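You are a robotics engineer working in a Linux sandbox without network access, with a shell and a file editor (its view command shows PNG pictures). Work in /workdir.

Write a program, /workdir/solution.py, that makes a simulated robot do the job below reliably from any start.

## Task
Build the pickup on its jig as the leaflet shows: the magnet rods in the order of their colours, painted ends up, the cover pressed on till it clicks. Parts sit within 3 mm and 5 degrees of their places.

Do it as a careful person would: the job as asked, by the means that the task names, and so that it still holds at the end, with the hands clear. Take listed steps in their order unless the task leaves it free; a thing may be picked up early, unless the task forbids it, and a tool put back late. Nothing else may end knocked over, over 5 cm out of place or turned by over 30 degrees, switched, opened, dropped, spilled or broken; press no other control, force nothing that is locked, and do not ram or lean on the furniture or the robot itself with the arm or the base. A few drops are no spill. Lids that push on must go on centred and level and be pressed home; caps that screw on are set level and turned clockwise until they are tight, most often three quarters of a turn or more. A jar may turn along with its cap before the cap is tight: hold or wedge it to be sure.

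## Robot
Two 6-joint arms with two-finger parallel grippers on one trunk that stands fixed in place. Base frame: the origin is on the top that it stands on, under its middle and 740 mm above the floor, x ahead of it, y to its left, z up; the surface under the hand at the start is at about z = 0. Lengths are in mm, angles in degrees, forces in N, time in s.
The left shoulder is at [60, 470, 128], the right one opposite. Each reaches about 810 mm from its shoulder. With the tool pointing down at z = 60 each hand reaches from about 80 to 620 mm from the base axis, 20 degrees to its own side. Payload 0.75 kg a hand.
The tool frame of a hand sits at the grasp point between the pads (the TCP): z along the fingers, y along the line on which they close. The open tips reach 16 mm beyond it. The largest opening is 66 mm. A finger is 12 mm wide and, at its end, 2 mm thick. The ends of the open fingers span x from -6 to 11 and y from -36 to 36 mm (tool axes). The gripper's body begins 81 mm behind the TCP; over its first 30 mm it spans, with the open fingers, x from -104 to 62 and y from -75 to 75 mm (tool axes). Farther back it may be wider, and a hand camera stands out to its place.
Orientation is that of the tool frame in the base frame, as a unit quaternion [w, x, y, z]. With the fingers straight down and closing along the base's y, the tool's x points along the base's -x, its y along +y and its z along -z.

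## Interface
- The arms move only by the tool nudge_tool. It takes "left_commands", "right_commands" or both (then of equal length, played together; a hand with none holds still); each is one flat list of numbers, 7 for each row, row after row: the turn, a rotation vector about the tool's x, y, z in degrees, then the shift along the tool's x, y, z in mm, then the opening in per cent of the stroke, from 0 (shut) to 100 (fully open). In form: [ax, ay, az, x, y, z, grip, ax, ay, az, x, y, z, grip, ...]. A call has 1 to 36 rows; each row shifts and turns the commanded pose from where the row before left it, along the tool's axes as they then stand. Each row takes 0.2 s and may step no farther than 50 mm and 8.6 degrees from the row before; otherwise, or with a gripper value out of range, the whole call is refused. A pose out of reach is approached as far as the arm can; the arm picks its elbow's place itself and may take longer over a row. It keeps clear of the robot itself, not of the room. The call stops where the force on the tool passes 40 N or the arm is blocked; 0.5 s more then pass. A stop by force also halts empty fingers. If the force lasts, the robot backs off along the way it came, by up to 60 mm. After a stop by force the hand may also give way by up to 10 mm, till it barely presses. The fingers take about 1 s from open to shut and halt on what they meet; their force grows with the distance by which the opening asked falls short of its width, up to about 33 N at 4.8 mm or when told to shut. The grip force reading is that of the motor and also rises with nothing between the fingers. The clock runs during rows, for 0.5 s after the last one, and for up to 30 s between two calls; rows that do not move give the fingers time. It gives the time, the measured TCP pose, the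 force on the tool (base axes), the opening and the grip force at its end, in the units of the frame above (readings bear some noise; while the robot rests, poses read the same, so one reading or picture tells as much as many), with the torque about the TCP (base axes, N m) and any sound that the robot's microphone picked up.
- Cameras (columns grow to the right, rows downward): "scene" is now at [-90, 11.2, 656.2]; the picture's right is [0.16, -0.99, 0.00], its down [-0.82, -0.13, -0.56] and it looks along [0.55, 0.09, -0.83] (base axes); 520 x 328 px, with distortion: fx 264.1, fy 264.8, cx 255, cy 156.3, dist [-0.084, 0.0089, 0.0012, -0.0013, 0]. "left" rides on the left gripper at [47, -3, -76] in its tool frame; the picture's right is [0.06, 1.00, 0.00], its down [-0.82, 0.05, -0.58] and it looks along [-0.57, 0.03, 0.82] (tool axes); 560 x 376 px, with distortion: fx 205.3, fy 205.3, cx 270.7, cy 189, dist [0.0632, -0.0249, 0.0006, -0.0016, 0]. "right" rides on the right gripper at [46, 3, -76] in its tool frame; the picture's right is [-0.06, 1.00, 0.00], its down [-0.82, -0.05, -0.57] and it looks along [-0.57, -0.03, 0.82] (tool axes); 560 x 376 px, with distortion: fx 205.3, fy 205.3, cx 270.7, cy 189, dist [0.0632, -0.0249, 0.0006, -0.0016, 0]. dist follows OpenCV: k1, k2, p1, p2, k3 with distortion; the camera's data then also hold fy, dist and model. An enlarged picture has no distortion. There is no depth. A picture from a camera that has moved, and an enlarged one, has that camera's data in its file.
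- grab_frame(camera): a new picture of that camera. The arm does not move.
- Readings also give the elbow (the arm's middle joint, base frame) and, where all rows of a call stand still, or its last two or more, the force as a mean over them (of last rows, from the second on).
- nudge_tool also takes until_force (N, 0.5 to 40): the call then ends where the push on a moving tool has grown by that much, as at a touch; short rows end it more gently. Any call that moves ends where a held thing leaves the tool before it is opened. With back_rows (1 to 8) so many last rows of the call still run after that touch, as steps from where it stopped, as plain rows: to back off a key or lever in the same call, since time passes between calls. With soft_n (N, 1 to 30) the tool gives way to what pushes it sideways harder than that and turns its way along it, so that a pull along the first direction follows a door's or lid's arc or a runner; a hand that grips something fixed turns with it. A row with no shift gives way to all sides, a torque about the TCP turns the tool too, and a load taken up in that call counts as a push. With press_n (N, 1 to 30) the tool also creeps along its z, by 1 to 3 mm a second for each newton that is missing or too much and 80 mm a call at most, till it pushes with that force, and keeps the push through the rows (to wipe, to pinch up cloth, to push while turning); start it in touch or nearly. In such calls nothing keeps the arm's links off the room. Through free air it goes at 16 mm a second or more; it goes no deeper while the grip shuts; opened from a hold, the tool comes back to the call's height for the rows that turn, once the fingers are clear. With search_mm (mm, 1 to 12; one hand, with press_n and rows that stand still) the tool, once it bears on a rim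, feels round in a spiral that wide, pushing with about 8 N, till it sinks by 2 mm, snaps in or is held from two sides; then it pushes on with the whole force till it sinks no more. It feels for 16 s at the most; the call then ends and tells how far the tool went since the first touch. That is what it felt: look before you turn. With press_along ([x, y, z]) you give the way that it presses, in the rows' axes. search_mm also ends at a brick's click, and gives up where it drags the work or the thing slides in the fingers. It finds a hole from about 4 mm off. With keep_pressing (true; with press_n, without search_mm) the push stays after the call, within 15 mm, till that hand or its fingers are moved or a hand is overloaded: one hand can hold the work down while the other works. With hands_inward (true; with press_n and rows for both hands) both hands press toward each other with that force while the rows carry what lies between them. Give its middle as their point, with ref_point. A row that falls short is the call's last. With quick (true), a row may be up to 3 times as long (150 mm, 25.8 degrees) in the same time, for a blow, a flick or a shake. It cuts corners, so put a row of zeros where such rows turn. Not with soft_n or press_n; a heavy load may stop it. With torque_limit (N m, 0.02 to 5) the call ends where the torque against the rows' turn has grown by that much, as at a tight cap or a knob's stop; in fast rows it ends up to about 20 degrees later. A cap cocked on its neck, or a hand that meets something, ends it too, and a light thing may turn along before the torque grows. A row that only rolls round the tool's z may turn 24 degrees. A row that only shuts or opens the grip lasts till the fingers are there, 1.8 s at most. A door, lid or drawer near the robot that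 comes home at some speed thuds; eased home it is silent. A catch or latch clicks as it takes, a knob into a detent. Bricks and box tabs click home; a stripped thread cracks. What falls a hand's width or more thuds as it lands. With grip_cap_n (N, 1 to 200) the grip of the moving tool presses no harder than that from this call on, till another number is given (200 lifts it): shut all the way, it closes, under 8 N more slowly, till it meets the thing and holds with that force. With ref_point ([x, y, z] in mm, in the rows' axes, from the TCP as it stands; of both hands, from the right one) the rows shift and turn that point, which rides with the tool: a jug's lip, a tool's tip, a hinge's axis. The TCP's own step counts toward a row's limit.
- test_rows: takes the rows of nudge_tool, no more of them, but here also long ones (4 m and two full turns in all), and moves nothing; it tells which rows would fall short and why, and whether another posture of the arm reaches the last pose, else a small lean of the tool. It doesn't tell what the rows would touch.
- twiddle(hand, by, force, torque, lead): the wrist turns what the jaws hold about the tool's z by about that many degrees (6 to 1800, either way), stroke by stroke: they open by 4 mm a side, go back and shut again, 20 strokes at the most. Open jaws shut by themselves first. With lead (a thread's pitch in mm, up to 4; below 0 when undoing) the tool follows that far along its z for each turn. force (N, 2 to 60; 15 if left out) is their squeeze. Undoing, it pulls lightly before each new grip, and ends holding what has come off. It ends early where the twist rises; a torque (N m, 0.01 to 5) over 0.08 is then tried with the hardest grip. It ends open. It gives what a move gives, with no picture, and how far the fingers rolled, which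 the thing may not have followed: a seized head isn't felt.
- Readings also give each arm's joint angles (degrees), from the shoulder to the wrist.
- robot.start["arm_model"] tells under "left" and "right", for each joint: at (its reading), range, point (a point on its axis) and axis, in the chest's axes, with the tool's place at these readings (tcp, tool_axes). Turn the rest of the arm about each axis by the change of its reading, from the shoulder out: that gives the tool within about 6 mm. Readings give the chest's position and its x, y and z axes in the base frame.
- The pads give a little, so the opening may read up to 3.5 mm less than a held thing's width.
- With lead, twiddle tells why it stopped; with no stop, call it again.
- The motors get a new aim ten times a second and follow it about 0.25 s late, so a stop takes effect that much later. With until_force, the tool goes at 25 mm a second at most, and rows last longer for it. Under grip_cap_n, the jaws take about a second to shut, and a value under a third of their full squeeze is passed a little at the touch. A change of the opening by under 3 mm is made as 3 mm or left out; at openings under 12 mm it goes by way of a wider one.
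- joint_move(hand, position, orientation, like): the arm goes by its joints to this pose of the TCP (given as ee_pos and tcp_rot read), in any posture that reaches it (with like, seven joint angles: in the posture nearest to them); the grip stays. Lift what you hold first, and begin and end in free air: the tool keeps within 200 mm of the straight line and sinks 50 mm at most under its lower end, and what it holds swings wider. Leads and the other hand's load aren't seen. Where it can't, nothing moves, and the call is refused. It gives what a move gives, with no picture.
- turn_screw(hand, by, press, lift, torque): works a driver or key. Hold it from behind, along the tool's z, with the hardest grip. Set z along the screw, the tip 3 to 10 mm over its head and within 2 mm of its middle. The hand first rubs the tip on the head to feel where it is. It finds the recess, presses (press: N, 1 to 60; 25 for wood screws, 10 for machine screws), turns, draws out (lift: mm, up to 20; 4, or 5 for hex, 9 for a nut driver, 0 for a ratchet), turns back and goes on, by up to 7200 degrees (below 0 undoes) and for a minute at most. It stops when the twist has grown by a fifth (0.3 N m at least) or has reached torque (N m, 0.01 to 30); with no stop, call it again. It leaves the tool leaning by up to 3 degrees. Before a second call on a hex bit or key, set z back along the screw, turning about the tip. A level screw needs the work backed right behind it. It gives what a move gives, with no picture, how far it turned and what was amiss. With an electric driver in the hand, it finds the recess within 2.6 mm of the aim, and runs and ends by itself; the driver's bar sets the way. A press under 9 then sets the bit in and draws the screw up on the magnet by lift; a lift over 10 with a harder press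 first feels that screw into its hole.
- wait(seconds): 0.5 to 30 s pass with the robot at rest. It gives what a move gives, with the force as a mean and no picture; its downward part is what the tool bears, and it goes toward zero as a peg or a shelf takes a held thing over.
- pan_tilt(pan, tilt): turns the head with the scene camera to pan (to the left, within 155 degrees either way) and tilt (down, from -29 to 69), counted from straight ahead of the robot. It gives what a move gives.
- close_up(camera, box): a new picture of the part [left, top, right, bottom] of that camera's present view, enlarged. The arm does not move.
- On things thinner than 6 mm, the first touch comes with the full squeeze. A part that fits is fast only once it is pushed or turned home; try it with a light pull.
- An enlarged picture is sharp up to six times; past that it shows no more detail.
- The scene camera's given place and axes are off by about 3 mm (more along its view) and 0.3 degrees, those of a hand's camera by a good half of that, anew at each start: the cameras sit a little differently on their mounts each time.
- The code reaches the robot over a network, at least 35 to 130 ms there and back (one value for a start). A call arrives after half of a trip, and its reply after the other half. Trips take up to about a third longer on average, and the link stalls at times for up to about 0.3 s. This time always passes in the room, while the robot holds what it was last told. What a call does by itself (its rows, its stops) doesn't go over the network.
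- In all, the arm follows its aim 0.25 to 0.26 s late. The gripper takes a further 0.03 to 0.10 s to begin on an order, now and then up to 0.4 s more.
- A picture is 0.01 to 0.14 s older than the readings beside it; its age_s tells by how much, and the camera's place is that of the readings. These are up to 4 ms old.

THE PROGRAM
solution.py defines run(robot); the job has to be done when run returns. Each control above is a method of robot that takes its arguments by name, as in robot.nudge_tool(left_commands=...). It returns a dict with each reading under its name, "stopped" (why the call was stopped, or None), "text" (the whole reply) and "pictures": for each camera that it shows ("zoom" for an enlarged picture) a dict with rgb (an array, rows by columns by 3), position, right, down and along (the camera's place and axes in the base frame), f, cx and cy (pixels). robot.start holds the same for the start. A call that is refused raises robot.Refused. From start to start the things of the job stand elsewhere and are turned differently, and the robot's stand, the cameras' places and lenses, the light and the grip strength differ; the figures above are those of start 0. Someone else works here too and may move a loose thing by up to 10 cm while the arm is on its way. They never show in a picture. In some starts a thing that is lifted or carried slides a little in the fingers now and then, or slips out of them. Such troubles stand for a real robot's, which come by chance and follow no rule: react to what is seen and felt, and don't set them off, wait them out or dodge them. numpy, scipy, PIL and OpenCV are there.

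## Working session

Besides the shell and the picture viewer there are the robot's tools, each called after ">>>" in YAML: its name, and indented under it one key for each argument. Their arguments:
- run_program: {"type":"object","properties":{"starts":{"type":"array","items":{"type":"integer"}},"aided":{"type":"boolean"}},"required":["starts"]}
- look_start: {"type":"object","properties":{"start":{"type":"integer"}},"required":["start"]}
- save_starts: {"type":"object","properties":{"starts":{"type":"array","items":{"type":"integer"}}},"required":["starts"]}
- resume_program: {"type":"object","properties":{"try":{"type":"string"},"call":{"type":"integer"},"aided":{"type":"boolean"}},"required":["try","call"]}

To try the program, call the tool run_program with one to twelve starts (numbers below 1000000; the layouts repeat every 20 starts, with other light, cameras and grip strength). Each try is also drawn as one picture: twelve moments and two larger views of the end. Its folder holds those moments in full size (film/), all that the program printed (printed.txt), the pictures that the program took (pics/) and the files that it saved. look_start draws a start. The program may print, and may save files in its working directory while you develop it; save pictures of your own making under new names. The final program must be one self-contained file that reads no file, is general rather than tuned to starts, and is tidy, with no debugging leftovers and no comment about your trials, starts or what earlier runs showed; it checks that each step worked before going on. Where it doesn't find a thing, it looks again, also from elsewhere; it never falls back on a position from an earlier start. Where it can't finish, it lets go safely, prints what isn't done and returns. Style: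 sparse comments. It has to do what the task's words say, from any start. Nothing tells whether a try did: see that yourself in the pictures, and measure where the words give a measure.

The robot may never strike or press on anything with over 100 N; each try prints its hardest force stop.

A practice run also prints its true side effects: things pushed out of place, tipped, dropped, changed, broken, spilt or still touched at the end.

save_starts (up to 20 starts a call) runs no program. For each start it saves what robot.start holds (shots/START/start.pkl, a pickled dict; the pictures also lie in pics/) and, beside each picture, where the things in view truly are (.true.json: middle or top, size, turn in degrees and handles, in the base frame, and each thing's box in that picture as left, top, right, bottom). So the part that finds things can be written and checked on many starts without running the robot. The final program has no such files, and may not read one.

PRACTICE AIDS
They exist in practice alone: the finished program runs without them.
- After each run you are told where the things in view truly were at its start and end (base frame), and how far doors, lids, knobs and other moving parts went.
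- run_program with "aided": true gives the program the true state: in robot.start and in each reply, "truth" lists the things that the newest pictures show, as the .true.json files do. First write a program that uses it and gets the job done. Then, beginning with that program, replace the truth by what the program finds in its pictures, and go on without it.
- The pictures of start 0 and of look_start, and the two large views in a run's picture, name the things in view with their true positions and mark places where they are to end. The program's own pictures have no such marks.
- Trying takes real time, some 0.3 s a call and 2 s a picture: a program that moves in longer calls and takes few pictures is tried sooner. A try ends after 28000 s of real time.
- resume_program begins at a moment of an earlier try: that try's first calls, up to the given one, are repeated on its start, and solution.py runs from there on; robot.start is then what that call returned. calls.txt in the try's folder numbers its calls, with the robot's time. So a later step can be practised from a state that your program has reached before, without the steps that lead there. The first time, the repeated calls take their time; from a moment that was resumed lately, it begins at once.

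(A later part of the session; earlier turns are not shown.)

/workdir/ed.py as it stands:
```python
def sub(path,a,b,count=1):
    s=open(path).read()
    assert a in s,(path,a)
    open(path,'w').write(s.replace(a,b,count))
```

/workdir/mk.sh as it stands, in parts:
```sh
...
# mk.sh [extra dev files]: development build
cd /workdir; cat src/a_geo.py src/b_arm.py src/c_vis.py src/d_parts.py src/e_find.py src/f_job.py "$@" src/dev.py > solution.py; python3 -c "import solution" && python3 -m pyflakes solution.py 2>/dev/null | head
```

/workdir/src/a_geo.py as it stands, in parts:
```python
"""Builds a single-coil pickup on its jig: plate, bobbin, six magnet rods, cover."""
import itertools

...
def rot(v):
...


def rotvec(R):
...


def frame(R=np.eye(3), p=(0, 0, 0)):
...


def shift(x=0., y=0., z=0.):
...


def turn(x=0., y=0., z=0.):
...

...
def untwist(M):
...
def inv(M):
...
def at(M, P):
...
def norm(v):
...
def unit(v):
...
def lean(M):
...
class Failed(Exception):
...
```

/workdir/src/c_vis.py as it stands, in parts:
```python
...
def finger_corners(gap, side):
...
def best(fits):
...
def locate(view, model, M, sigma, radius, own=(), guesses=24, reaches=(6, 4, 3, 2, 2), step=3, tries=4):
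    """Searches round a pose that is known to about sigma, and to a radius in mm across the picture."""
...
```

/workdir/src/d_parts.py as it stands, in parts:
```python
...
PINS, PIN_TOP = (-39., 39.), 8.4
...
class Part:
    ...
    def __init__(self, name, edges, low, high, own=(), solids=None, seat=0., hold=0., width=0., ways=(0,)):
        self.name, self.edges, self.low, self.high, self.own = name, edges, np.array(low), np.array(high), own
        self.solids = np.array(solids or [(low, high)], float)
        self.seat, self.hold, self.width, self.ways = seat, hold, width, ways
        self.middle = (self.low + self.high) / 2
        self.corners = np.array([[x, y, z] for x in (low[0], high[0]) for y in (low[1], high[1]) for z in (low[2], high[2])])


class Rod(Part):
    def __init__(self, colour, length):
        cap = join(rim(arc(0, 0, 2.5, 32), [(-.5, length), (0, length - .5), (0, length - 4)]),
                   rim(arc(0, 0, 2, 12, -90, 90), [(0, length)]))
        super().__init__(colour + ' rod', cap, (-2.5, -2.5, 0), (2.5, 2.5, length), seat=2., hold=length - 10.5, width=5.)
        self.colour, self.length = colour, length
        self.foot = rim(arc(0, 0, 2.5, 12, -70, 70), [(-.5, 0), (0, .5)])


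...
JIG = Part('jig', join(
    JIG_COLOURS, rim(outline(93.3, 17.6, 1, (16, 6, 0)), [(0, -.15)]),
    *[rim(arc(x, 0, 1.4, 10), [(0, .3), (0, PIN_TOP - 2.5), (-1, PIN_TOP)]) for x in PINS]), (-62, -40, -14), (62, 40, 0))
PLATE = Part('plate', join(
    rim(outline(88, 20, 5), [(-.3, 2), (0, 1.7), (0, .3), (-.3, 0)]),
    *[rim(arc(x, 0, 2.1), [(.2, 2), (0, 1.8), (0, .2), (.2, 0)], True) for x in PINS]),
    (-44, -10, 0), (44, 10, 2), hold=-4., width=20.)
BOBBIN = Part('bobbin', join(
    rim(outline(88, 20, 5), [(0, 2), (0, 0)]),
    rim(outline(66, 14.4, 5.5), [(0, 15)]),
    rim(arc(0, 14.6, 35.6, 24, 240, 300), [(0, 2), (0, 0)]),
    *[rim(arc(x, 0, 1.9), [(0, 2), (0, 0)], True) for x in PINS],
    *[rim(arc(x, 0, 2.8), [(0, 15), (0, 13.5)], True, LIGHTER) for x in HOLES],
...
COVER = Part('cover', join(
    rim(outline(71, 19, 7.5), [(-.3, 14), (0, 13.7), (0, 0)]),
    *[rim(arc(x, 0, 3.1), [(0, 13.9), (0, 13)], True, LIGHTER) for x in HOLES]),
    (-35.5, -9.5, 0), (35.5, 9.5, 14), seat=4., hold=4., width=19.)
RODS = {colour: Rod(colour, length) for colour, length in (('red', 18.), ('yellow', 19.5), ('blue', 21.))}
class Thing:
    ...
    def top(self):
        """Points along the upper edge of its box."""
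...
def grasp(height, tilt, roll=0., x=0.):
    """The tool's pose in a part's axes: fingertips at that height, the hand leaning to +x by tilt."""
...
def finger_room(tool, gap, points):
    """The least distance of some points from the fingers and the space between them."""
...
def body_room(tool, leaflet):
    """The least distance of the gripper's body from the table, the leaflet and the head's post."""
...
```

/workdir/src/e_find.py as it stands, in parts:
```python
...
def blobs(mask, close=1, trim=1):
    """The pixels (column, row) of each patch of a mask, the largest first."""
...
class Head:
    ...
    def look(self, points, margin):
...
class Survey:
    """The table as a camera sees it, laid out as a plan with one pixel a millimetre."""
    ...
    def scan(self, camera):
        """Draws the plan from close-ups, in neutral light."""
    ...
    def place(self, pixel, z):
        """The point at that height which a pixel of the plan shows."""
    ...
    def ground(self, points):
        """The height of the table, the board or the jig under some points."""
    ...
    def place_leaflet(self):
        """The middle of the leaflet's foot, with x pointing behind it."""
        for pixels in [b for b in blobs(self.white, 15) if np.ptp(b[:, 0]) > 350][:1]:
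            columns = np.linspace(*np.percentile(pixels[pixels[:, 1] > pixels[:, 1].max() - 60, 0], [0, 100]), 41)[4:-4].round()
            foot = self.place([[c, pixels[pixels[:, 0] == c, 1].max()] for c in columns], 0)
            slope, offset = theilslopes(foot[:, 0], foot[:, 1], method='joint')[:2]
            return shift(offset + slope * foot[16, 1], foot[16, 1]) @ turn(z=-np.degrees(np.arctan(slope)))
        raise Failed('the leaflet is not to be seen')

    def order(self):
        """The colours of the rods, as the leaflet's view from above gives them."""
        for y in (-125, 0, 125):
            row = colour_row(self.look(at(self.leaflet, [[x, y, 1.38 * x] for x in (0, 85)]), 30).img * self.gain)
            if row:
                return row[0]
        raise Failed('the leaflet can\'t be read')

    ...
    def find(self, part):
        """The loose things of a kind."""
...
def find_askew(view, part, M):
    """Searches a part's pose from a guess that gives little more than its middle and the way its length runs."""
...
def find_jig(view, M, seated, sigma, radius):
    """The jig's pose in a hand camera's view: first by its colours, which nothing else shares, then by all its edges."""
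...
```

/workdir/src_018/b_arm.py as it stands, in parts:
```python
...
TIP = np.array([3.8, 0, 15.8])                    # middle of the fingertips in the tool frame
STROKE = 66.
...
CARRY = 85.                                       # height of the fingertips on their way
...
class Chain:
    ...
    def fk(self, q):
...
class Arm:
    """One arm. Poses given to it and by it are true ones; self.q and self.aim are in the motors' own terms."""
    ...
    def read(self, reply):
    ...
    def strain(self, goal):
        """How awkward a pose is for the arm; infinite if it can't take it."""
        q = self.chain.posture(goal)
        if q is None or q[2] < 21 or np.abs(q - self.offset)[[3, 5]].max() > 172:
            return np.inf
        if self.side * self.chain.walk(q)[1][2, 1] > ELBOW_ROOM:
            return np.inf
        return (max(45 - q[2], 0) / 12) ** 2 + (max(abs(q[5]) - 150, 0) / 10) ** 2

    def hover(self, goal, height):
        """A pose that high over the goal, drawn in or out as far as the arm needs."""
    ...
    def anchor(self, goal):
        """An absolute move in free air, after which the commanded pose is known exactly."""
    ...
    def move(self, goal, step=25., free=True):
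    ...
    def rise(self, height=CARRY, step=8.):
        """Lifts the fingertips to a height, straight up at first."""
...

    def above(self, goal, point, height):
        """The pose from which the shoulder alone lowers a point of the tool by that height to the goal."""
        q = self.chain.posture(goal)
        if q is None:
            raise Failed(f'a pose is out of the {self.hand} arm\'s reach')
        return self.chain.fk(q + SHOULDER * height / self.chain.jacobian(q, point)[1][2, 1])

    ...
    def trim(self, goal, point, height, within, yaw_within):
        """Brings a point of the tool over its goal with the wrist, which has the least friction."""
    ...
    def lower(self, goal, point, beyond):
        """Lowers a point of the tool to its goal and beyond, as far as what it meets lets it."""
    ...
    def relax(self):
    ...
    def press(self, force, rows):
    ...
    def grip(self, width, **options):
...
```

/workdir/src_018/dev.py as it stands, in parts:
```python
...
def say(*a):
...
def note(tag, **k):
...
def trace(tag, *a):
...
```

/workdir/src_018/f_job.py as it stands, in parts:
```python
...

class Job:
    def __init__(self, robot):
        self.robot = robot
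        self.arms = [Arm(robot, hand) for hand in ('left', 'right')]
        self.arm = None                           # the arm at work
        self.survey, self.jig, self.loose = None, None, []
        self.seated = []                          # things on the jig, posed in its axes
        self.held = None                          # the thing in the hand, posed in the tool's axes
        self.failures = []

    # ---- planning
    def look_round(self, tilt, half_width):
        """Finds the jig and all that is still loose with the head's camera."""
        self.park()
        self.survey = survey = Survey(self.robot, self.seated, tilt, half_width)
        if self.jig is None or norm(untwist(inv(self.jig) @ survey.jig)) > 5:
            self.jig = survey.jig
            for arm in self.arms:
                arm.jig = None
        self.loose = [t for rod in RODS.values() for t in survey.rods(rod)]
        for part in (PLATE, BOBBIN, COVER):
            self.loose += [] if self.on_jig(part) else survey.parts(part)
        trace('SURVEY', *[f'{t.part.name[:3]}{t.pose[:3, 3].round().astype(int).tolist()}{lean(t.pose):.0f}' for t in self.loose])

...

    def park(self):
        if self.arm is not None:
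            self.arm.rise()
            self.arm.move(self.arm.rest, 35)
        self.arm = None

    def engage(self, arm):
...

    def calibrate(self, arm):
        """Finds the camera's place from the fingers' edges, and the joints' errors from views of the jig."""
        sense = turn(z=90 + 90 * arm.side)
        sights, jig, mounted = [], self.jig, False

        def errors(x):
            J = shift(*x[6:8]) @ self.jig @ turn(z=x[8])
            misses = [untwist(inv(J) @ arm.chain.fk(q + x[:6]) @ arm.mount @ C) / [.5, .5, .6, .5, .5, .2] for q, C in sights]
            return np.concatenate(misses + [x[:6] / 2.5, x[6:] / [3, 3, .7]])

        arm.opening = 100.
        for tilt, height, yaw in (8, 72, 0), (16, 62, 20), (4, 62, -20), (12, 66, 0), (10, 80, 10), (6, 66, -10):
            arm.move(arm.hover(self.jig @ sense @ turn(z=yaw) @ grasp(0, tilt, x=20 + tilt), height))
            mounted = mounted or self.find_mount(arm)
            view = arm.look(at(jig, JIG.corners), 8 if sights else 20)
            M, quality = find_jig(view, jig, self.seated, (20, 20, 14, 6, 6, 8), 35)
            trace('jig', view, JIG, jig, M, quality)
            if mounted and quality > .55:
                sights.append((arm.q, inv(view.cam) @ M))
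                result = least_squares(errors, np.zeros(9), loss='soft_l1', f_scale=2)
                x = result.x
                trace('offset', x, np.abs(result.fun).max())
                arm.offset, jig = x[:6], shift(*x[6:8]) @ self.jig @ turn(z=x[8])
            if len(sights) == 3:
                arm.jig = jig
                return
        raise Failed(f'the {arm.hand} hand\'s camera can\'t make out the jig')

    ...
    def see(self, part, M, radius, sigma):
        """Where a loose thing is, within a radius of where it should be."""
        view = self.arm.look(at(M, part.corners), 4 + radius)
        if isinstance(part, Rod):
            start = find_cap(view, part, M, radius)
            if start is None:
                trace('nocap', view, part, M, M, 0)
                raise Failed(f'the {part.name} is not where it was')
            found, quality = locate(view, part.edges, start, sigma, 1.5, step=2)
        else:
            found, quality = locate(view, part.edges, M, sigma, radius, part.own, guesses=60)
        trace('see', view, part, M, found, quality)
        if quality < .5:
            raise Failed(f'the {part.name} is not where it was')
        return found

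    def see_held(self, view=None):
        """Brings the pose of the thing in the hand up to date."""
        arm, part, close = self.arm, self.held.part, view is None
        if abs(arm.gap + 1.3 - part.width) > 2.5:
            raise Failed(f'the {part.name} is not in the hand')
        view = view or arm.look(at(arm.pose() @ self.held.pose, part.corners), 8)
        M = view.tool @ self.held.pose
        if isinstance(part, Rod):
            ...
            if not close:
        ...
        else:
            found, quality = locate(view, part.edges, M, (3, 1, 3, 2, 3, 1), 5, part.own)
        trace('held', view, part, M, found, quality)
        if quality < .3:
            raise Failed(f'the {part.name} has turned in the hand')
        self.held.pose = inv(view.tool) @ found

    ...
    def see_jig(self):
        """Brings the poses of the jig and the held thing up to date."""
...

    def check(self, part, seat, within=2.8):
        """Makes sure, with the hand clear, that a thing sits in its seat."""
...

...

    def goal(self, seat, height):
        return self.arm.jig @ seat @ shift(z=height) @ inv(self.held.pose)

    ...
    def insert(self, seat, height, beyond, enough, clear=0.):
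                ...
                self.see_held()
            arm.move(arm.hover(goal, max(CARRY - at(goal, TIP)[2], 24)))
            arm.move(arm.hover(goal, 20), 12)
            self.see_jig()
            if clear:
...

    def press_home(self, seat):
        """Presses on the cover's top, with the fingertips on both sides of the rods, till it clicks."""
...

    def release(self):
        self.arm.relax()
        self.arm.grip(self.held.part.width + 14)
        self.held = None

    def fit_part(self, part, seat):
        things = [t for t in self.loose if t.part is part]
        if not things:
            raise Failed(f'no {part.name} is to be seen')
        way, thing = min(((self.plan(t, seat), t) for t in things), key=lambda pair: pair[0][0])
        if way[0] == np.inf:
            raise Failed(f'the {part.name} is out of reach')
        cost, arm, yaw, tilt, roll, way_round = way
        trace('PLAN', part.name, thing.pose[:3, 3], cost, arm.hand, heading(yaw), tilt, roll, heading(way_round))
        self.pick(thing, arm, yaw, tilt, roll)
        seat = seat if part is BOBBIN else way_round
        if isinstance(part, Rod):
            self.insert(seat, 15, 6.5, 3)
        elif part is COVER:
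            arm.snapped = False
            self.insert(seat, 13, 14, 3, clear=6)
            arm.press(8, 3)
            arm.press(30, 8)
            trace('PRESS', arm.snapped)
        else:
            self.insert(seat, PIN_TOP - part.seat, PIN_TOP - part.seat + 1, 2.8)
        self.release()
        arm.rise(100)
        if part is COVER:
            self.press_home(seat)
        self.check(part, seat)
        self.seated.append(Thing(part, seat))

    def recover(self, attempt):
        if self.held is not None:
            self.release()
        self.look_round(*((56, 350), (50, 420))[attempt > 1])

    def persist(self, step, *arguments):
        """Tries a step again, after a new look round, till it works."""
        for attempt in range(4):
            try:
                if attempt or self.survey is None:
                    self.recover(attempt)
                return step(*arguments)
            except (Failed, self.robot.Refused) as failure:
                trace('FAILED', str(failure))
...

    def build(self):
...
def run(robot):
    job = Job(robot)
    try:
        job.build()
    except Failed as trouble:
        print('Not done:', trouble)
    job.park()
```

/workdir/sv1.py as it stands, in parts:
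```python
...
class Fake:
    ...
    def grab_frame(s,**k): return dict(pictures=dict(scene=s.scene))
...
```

View /tmp/a.png

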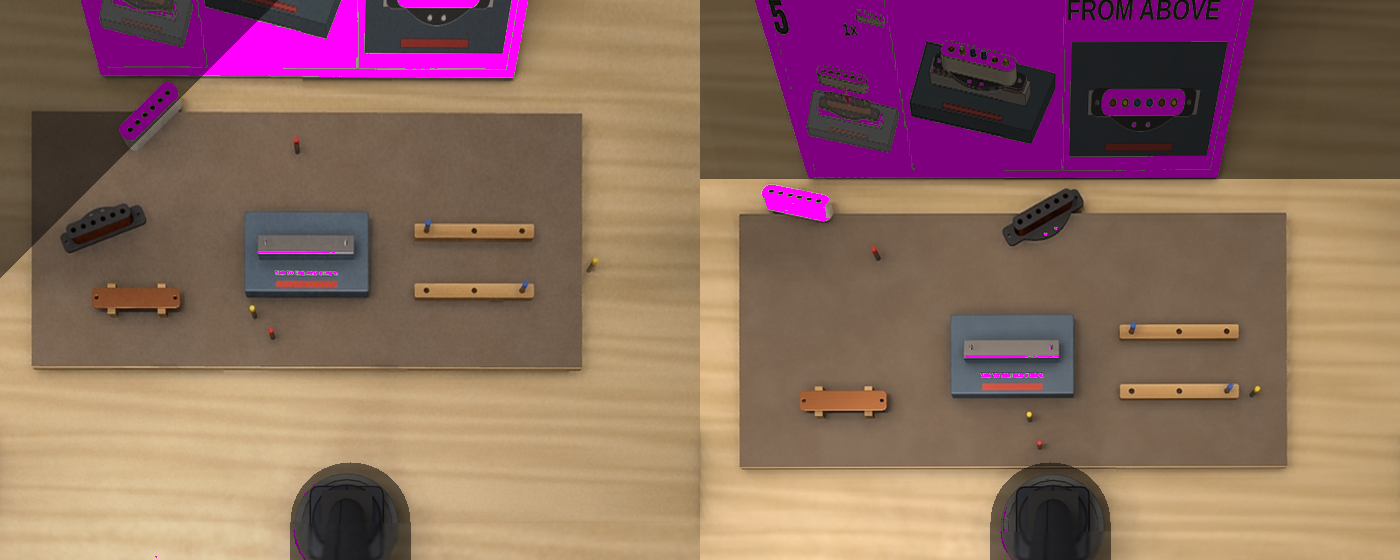

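```bash
cd /workdir && python3 - <<'E'
f='src/e_find.py'
a=open(f).read();i=a.index('        for pixels in [b for b in blobs(self.white, 15)');j=a.index('    def order(self')
open(f,'w').write(a[:i]+'''        rows = np.nonzero((self.white.sum(1) > 300) & (self.grid[:, 0, 0] > 250))[0]
        if len(rows) == 0:
            raise Failed('the leaflet is not to be seen')
        paper = self.white[:rows.max() + 25]
        foot = self.place([[c, np.nonzero(paper[:, c])[0].max()] for c in np.nonzero(paper[rows.max()])[0]], 0)
        slope, offset = theilslopes(foot[:, 0], foot[:, 1], method='joint')[:2]
        y = foot[:, 1].mean()
        return shift(offset + slope * y, y) @ turn(z=-np.degrees(np.arctan(slope)))

'''+a[j:])
E
python3 sv1.py
```

```text
start0 rybbry leaf [92. 54.] 0.0 -90.0 jig [3. 4.] 0.0 | p [0, 1, 0] 0 [0.62] | b [0, 1, 0] 0 [0.68] | c [1, 1, 0] -1 [0.8]
start1 rybbry leaf [ 92. -32.] 0.9 -89.0 jig [-3. -0.] 0.0 | p [-2, 1, 0] 0 [0.56] | b [-1, 1, 0] 0 [0.65] | c [-1, 1, 0] 0 [0.63]
start2 rybbry leaf [92. 51.] -0.4 -91.0 jig [-2. -4.] 0.0 | p [-1, -1, 0] 0 [0.62] | b [-2, -1, 0] 1 [0.66] | c [1, 1, 0] 0 [0.82]
start3 rybbry leaf [ 92. -12.] 0.4 -89.0 jig [5. 3.] 0.0 | p [0, 0, 0] -1 [0.54] | b [1, 0, 0] -1 [0.6] | c [0, -1, 0] 0 [0.73] [-4.  1.  0.] [  92. -251.    0.]
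start4 rybbry leaf [ 92. -51.] 1.2 -89.0 jig [1. 4.] 0.5 | p [-1, 0, 0] 0 [0.56] | b [-2, 0, 0] 0 [0.62] | c [0, 0, 0] 0 [0.84]
start5 rybbry leaf [ 93. -48.] 1.1 -88.0 jig [-4.  3.] 0.0 | p [0, 1, 0] 0 [0.61] | b [0, 1, 0] -1 [0.67] | c [1, 1, 0] -1 [0.85]
start6 rybbry leaf [93. 28.] -1.9 -92.0 jig [1. 4.] 0.0 | p [-1, 0, 0] 0 [0.57] | b [-1, 0, 0] -1 [0.72] | c [-1, 0, 0] 0 [0.0, 0.54, 0.0]
start7 rybbry leaf [93. -0.] 0.0 -90.0 jig [ 1. -2.] 0.0 | p [-1, 0, 0] 0 [0.71] | b [-2, 1, 0] 1 [0.6] | c [3, 2, -7] 1 [0.19, 0.74]
start8 rybbry leaf [ 91. -32.] 2.5 -87.0 jig [ 4. -7.] 0.0 | p [0, 0, 0] 0 [0.65] | b [-1, 0, 0] 0 [0.68] | c [0, 0, 0] 0 [0.78]
start9 rybbry leaf [91.  2.] -0.3 -90.0 jig [-1. -1.] 0.0 | p [0, 0, 0] 0 [0.66] | b [-1, -1, 0] 0 [0.53] | c [0, -1, 0] 0 [0.61]
start10 rybbry leaf [ 92. -39.] 1.1 -89.0 jig [-1. -2.] 0.0 | p [-2, -1, 0] 0 [0.69] | b [-1, -1, 0] 0 [0.7] | c [-2, 0, 0] 1 [0.77] [ 4. -4. -9.] [ 122. -201.    0.]
start11 rybbry leaf [ 94. -31.] 1.7 -88.0 jig [0. 1.] 0.0 | p [0, 0, 0] 0 [0.59] | b [-1, 1, 0] 0 [0.58] | c [-1, 1, 0] 1 [0.77]
start12 rybbry leaf [ 92. -31.] 0.6 -89.0 jig [ 2. -1.] 0.0 | p [0, 0, 0] 0 [0.49] | b [0, 0, 0] 0 [0.63] | c [0, 0, 0] 0 [0.81]
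start13 rybbry leaf [92. 30.] -0.8 -91.0 jig [-1. -4.] 0.0 | p [-2, -1, 0] 0 [0.54] | b [-3, -1, -1] 0 [0.66] | c [-2, 0, 0] 1 [0.83]
start14 rybbry leaf [ 91. -27.] 0.6 -89.0 jig [-1.  6.] 0.0 | p [0, 1, 0] 0 [0.48] | b [1, 0, 0] -1 [0.6] | c [0, -1, 0] -1 [0.68] y2/1 [-264.   12.   -9.] [  17. -175.    0.]
start15 rybbry leaf [92. -0.] 0.0 -90.0 jig [4. 5.] 0.0 | p [0, 0, 0] 0 [0.55] | b [-1, 1, 0] 0 [0.68] | c [0, 0, 0] 0 [0.84]
start16 rybbry leaf [91. 46.] -2.5 -92.0 jig [-1.  2.] 0.0 | p [0, 1, 0] 0 [0.55] | b [1, -1, 0] 0 [0.66] | c [0, 1, 0] 0 [0.85]
start17 rybbry leaf [91. -1.] 0.0 -90.0 jig [4. 3.] 0.0 | p [-1, 0, 0] 0 [0.69] | b [0, 0, 0] 1 [0.65] | c [0, 1, 0] 1 [0.8]
start18 rybbry leaf [94. 12.] 0.0 -90.0 jig [3. 5.] 0.0 | p [-1, 0, 0] 0 [0.52] | b [-2, -1, 0] 0 [0.68, 0.22] | c [5, 3, -9] -1 [0.75]
start19 rybbry leaf [ 93. -21.] 1.3 -88.0 jig [ 1. -5.] 0.0 | p [0, 0, 0] 0 [0.5] | b [-1, -1, 0] 0 [0.57] | c [-1, 0, 0] 0 [0.83]
start20 rybbry leaf [93. 14.] 0.0 -90.0 jig [-6. -0.] 0.0 | p [0, 1, 0] 0 [0.45] | b [0, 0, 0] 0 [0.71] | c [-1, 0, 0] -1 [0.79]
start27 rybbry leaf [91.  5.] 0.0 -90.0 jig [-4.  1.] 0.0 | p [-1, 1, 0] 0 [0.59] | b [-1, 0, 0] 1 [0.54] | c [0, 0, 2] 1 [0.15, 0.65]
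```

```bash
cd /workdir && python3 - <<'E'
from ed import sub
f='src/e_find.py'
sub(f,"for c in np.nonzero(paper[rows.max()])[0]], 0)","for c in np.nonzero(paper[rows.max() - 10])[0]], 0)")
sub(f,"y = foot[:, 1].mean()","y = foot[[0, -1], 1].mean()")

f='src/b_arm.py'
sub(f,"""        return (max(45 - q[2], 0) / 12) ** 2 + (max(abs(q[5]) - 150, 0) / 10) ** 2""",
"""        return (np.maximum([(45 - q[2]) / 12, (50 - q[4]) / 12, (abs(q[5]) - 150) / 10], 0) ** 2).sum()""")
sub(f,'''    def above(self, goal, point, height):''','''    def travel(self, goal, height):
        """Goes to that height over a goal, at carrying height on the way."""
        self.rise()
        self.move(self.hover(goal, max(CARRY - at(goal, TIP)[2], height + 3)))
        self.move(self.hover(goal, height), 14)

    def above(self, goal, point, height):''')

f='src/f_job.py'
sub(f,'''        self.held = None                          # the thing in the hand, posed in the tool's axes
''','''        self.held = None                          # the thing in the hand, posed in the tool's axes
        self.origin = None                        # the tool's pose when it took that thing
''')
a=open(f).read();i=a.index('        self.survey = survey = Survey(');j=a.index('    def park(self')
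open(f,'w').write(a[:i]+'''        self.survey = Survey(Head(self.robot, tilt), half_width, self.jig, self.seated)
        if self.survey.jig is not self.jig:
            self.jig = self.survey.jig
            for arm in self.arms:
                arm.jig = None
        parts = [part for part in (PLATE, BOBBIN, COVER) if not self.on_jig(part)]
        self.loose = [t for part in (*parts, *RODS.values()) for t in self.survey.find(part)]
        trace('SURVEY', *[f'{t.part.name[:3]}{t.pose[:3, 3].round().astype(int).tolist()}' for t in self.loose])

    def search(self, part):
        """Looks down with the hands' cameras for what the head's camera has missed."""
        for arm in self.arms:
            self.engage(arm)
            arm.opening = 100.
            arm.travel(shift(170, 130 * arm.side) @ turn(z=180) @ grasp(0, -12), 200)
            self.survey.scan(arm)
            found = self.survey.find(part)
            trace('SEARCH', part.name, *[t.pose[:3, 3] for t in found])
            if found:
                self.loose += found
                return found
        raise Failed(f'no {part.name} is to be seen')

    def on_jig(self, part):
        return next((t for t in self.seated if t.part is part), None)

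    def clearance(self, tool, width):
        """The fingers' least height over what lies under them, open or shut on a width."""
        corners = at(tool, np.vstack([finger_corners(gap, side) for gap in (width, width + 16) for side in (1, -1)]))
        return (corners[:, 2] - self.survey.ground(corners)).min()

    def plan(self, thing, seat):
        """The cheapest way to take a thing and bring it to its seat."""
        part, rod = thing.part, isinstance(thing.part, Rod)
        others = np.vstack([t.top() for t in self.loose + [Thing(JIG, self.jig @ shift(z=-12))] if t is not thing])
        way = Way(np.inf, *[None] * 4)
        for arm, tilt in itertools.product(self.arms, (12, 4, 20, -4, -12)):
            seats = seat, seat @ turn(z=180)
            strains = [arm.strain(self.jig @ S @ grasp(part.hold, tilt)) for S in seats]
            for roll, yaw in itertools.product((0, -6, 6, -12, 12, -18, 18)[:3 if rod else 7], range(0, 360, 15 if rod else 180)):
                M, G, k = thing.pose, grasp(part.hold, tilt, roll), np.argmin(strains)
                M, G, S, k = (M, turn(z=yaw) @ G, seat, yaw // 180) if part is BOBBIN else (M @ turn(z=yaw), G, seats[k], k)
                cost = strains[k] + abs(tilt - 10) / 6 + abs(roll) / 2
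                cost += (arm is not self.arm) + 2 * self.failures.count(((part,), arm))
                if cost >= way.cost:
                    continue
                tool = M @ G
                cost += arm.strain(tool) + min(arm.strain(M @ shift(z=30) @ G), 6) + norm(tool[:2, 3] - arm.base) / 100
                cost += (max(7 - finger_room(tool, part.width + 14, others), 0) / 2) ** 2
                cost += (max(15 - body_room(tool, self.survey.leaflet), 0) / 5) ** 2
                cost += (min(self.clearance(tool, part.width) + 1, 0) / 2) ** 2
                cost += max(-arm.side * tool[1, 3] - 130, 0) / 5
                cost += rod * (1 - unit(arm.base - tool[:2, 3]) @ unit(tool[:2, 0])) / 2
                way = Way(cost, arm, M, G, S) if cost < way.cost else way
        return way

'''+a[j:])
sub(f,'class Job:','''Way = collections.namedtuple('Way', 'cost arm pose grasp seat')


class Job:''')
sub('src/a_geo.py','import itertools','import collections\nimport itertools')
sub(f,'''    def calibrate(self, arm):''','''    def face_jig(self, tilt, height, yaw):
        arm = self.arm
        arm.move(arm.hover(self.jig @ turn(z=90 + 90 * arm.side + yaw) @ grasp(0, tilt, x=20 + tilt), height))

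    def calibrate(self, arm):''')
sub(f,'''        sense = turn(z=90 + 90 * arm.side)
''','')
sub(f,'''        for tilt, height, yaw in (8, 72, 0), (16, 62, 20), (4, 62, -20), (12, 66, 0), (10, 80, 10), (6, 66, -10):
            arm.move(arm.hover(self.jig @ sense @ turn(z=yaw) @ grasp(0, tilt, x=20 + tilt), height))
''','''        for viewpoint in VIEWPOINTS:
            self.face_jig(*viewpoint)
''')
sub(f,"Way = collections","VIEWPOINTS = (8, 72, 0), (16, 62, 20), (4, 62, -20), (12, 66, 0), (10, 80, 10), (6, 66, -10)   # tilt, height, yaw\nWay = collections")
sub(f,'''            found, quality = locate(view, part.edges, M, sigma, radius, part.own, guesses=60)
''','''            found, quality = locate(view, part.edges, M, sigma, radius, part.own, guesses=60)
            if quality < .6 and radius > 20:
                found, quality = best([(found, quality), find_askew(view, part, M)])
''')
sub(f,'''    def see_held(self, view=None):''','''    def holds(self):
        return self.held is not None and abs(self.arm.gap + 1.3 - self.held.part.width) < 2.5

    def see_held(self, view=None):''')
sub(f,"if abs(arm.gap + 1.3 - part.width) > 2.5:","if not self.holds():")
sub(f,'''(3, 1, 3, 2, 3, 1), 5, part.own)
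''','''(3, 1, 3, 2, 3, 1), 5, part.own)
            if quality < .42:
                found, quality = best([(found, quality), locate(view, part.edges, M, (12, 1, 8, 4, 20, 2), 14, part.own, 200)])
''')
a=open(f).read();i=a.index('    def check(self');j=a.index('    def goal(self')
open(f,'w').write(a[:i]+'''    def sits(self, part, seat, within):
        arm = self.arm
        view = arm.look(at(arm.jig, JIG.corners), 5)
        jig, quality = find_jig(view, arm.jig, self.seated + [Thing(part, seat)], (5, 5, 4, 1.5, 1.5, 2), 8)
        trace('check', view, JIG, arm.jig, jig, quality)
        arm.jig = jig if quality > .5 else arm.jig
        M = arm.jig @ seat
        if isinstance(part, Rod):
            view = arm.look(at(M, part.corners), 10)
            found, quality = locate(view, part.edges, M, (1, 1, 1.5, .2, .2, .01), 2, guesses=4, step=2)
        else:
            found, quality = locate(view, part.edges, M, (3, 3, 3, 3, 3, 2), 3, part.own)
        trace('check', view, part, M, found, quality)
        miss = norm(at(found, part.corners) - at(M, part.corners)).max()
        trace('CHECK', part.name, miss, quality)
        return quality > .45 and miss < within

    def check(self, part, seat, within=2.8):
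        """Makes sure, with the hand clear and from a second place if need be, that a thing sits in its seat."""
        if not self.sits(part, seat, within):
            self.face_jig(*VIEWPOINTS[3])
            if not self.sits(part, seat, within):
                raise Failed(f'the {part.name} does not sit in its place')

    # ---- handling

    def approach(self, thing, seat):
        """Brings a hand over a thing and sees how it lies; plans anew if it lies askew."""
        part = thing.part
        for _ in range(3):
            way = self.plan(thing, seat)
            if way.arm is None:
                raise Failed(f'the {part.name} is out of reach')
            trace('PLAN', part.name, thing.pose[:3, 3], lean(thing.pose), way.cost, way.arm.hand, rotvec((way.grasp @ turn(x=180))[:3, :3]))
            self.engage(way.arm)
            way.arm.opening = 100.
            way.arm.travel(way.pose @ shift(z=48) @ way.grasp, 0)
            thing.pose = self.see(part, way.pose, 22, part.sigma * [2, 2, 2.5, 2, 2, 1.5])
            if norm(untwist(inv(way.pose) @ thing.pose)[3:]) < 8:
                break
        return way

    def pick(self, thing, G):
        arm, part, M = self.arm, thing.part, thing.pose
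        arm.opening = (part.width + 16) / STROKE * 100
        arm.move(arm.hover(M @ shift(z=28 if part is PLATE else 18) @ G, 0), 10)
        M = self.see(part, M, 5, part.sigma)
        lift = np.clip(2 - self.clearance(M @ G, part.width), 0, 7)
        G = shift(z=lift) @ G
        arm.move(M @ G, 4)
        for _ in range(3):
            arm.trim(M @ G, TIP, 0, 1., 2.)
            M = self.see(part, M, 2, part.sigma / 2)
            miss = untwist(inv(M @ G) @ arm.pose())
            trace('grasp miss', miss, lift)
            if norm(miss[:2]) < 2 and abs(miss[2]) < 1.8:
                break
        if np.abs(miss[:3]).max() > 3.5:
            raise Failed(f'the fingers don\\'t get round the {part.name}')
        if lift > 1:
            arm.lower(M @ G, TIP, min(lift, 4.5))
        arm.grip(0)
        self.origin = arm.pose()
        pose = inv(self.origin) @ M
        squared = rot(np.degrees(np.cross(pose[:3, 1], [0, np.sign(pose[1, 1]), 0])))
        self.held = Thing(part, frame(squared @ pose[:3, :3], pose[:3, 3] * [1, 0, 1]))
        self.loose.remove(thing)
        trace('gap', arm.gap)
        arm.rise()
        self.see_held()

'''+a[j:])
sub(f,'''            arm.move(arm.hover(goal, max(CARRY - at(goal, TIP)[2], 24)))
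            arm.move(arm.hover(goal, 20), 12)
            self.see_jig()''','''            arm.travel(goal, 20)
            self.see_jig()''')
a=open(f).read();i=a.index('    def release(self');j=a.index('    def persist(self')
open(f,'w').write(a[:i]+'''    def release(self):
        self.arm.relax()
        self.arm.grip(self.held.part.width + 14)
        self.held = None

    def let_go(self):
        """Puts what the hand holds back where it came from."""
        arm = self.arm
        if self.holds():
            trace('PUTBACK', self.held.part.name)
            arm.travel(self.origin, 16)
            arm.trim(self.origin, TIP, 14, .6, 2.)
            arm.lower(self.origin, TIP, 0)
        if self.held is not None:
            self.release()

    def bring_home(self, part, seat):
        if isinstance(part, Rod):
            self.insert(seat, 15, 6.5, 3)
        elif part is COVER:
            self.arm.snapped = False
            self.insert(seat, 13, 14, 3, clear=6)
            self.arm.press(8, 3)
            self.arm.press(30, 8)
            trace('PRESS', self.arm.snapped)
        else:
            self.insert(seat, PIN_TOP - part.seat, PIN_TOP - part.seat + 1, 2.8)

    def fit_part(self, part, seat):
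        things = [t for t in self.loose if t.part is part] or self.search(part)
        thing = min(things, key=lambda t: self.plan(t, seat).cost) if len(things) > 1 else things[0]
        way = self.approach(thing, seat)
        self.pick(thing, way.grasp)
        try:
            self.bring_home(part, way.seat)
        except Failed as failure:
            trace('LOST?', str(failure))
            if self.holds():
                raise                             # otherwise it has slipped out, maybe into its seat
        self.release()
        self.arm.rise(100)
        if part is COVER:
            self.press_home(way.seat)
        self.check(part, way.seat)
        self.seated.append(Thing(part, way.seat))

'''+a[j:])
sub(f,'''                if attempt or self.survey is None:
                    self.recover(attempt)
''','''                if attempt or self.survey is None:
                    self.let_go()
                    self.look_round(*((56, 350), (50, 420))[attempt > 1])
''')
sub(f,"for attempt in range(4):","for attempt in range(5):")
sub(f,'''    job = Job(robot)
    try:
        job.build()
    except Failed as trouble:
        print('Not done:', trouble)
    job.park()
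''','''    job = Job(robot)
    for step in job.build, job.let_go, job.park:
        try:
            step()
        except (Failed, robot.Refused) as trouble:
            print('Not done:', trouble)
''')
f='src/d_parts.py'
sub(f,'''        self.middle = (self.low + self.high) / 2
''','''        self.middle = (self.low + self.high) / 2
        self.sigma = np.array([6, 6, 4, 1.5, 1.5, 5])   # how well its pose is known from one look
''')
sub(f,'''        self.colour, self.length = colour, length
''','''        self.colour, self.length = colour, length
        self.sigma = np.array([6, 6, 4, .5, .5, .01])
''')
E
cat > src/x_drop.py <<'E'

# dev: lets the held part slip out at a random moment
DROPS = dict(bobbin=3, cover=2, plate=0)
ONLY = (PLATE, BOBBIN, COVER)
def drop_build(self):
    rng = np.random.default_rng(int(abs(sum(self.robot.start['left_joint angles'])) * 100))
    job, left, fuse = self, dict(DROPS), [None]
    play = Arm.play
    def dropping(arm, aims, **o):
        if job.held is not None and arm.opening == 0 and left.get(job.held.part.name, 0) and job.holds():
            if fuse[0] is None:
                fuse[0] = rng.choice([2, 3, 3, 4, 4, 5, 5, 6])
            fuse[0] -= 1
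            if fuse[0] < 0:
                fuse[0] = None
                left[job.held.part.name] -= 1
                far = norm(arm.chain.fk(aims[-1])[:2, 3] - arm.pose()[:2, 3]) > 40
                if far:
                    play(arm, aims[:max(1, int(len(aims) * rng.uniform(.55, .95)))])
                else:
                    arm.move(shift(*rng.normal(0, [6, 6, 0]), rng.uniform(2, 10)) @ arm.pose() @ turn(y=rng.normal(0, 5)) @ turn(x=rng.normal(0, 4))) if not left.update(_=0) and not setattr(Arm, 'play', play) else None
                    Arm.play = dropping
                trace('DROP', job.held.part.name, at(inv(job.jig), (arm.pose() @ job.held.pose)[:3, 3]))
                arm.opening = (job.held.part.width + 8) / STROKE * 100
                play(arm, [arm.aim] * 3)
                arm.gap = 0.
                raise Failed('dropped')
        return play(arm, aims, **o)
    Arm.play = dropping
    look_round = Job.look_round
    def looking(s, *a):
        look_round(s, *a)
        for t in s.robot.grab_frame(camera='scene').get('truth') or []:
            if ('bobbin' in t['name'] or 'cover' in t['name'] or 'plate' in t['name']):
                note('truth', truth=t)
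                if t['tilt'] > 2: trace('TRUTH', t['name'], t['centre'], t['yaw'], t['tilt'])
    Job.look_round = looking
    for arm in self.arms:
        arm.anchor(arm.rest)
    for part in ONLY:
        try:
            self.persist(self.fit_part, part, shift(0, 0, part.seat))
        except Failed as e:
            trace('GAVEUP', part.name, str(e)); self.let_go()
            return
Job.build = drop_build
E
./mk.sh src/x_drop.py; python3 sv1.py | cut -c1-60 | head -8
python3 - <<'E'
import glob,re,numpy as np
q={}
for d in glob.glob('/workdir/runs/01[78]_start*'):
    for l in open(d+'/say.txt'):
        m=re.match(r'\[.*?\] (held|see|base|check|hole) (\w+)( rod)? \[.*\] ([\d.]+)',l)
        if m: q.setdefault((m[1],m[2]),[]).append(float(m[4]))
for k in sorted(q): print(k,len(q[k]),np.percentile(q[k],[0,1,5,50]).round(2))
E
```

```text
start0 rybbry leaf [91. -1.] -0.3 -90.0 jig [3. 4.] 0.0 | p 
start1 rybbry leaf [92. -2.] 0.9 -89.0 jig [-3. -0.] 0.0 | p
start2 rybbry leaf [92. -2.] -0.5 -91.0 jig [-2. -4.] 0.0 | 
start3 rybbry leaf [92. -1.] 0.4 -89.0 jig [5. 3.] 0.0 | p [
start4 rybbry leaf [92. -2.] 1.2 -89.0 jig [1. 4.] 0.5 | p [
start5 rybbry leaf [93. -3.] 1.2 -88.0 jig [-4.  3.] 0.0 | p
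start6 rybbry leaf [93.  0.] -1.9 -92.0 jig [1. 4.] 0.0 | p 
start7 rybbry leaf [93. -1.] 0.0 -90.0 jig [ 1. -2.] 0.0 | p
('base', 'base') 398 [0.29 0.4  0.52 0.71]
('base', 'jig') 190 [0.62 0.66 0.7  0.81]
('check', 'blue') 48 [0.77 0.77 0.81 0.89]
('check', 'bobbin') 24 [0.61 0.61 0.63 0.7 ]
('check', 'cover') 25 [0.66 0.66 0.67 0.73]
('check', 'jig') 217 [0.5  0.64 0.71 0.83]
('check', 'plate') 24 [0.69 0.69 0.71 0.81]
('check', 'red') 48 [0.55 0.58 0.64 0.77]
('check', 'yellow') 48 [0.8  0.8  0.83 0.93]
('held', 'blue') 48 [0.64 0.65 0.68 0.77]
('held', 'bobbin') 134 [0.58 0.58 0.6  0.68]
('held', 'cover') 120 [0.46 0.46 0.54 0.76]
('held', 'plate') 108 [0.58 0.58 0.62 0.73]
('held', 'red') 49 [0.27 0.45 0.65 0.75]
('held', 'yellow') 48 [0.43 0.44 0.48 0.66]
('hole', 'bobbin') 154 [0.52 0.54 0.58 0.71]
('see', 'blue') 144 [0.73 0.75 0.77 0.86]
('see', 'bobbin') 73 [0.05 0.46 0.66 0.74]
('see', 'cover') 75 [0.62 0.64 0.68 0.84]
('see', 'plate') 73 [0.63 0.65 0.68 0.78]
('see', 'red') 155 [0.66 0.7  0.73 0.84]
('see', 'yellow') 144 [0.7  0.73 0.75 0.86]
```

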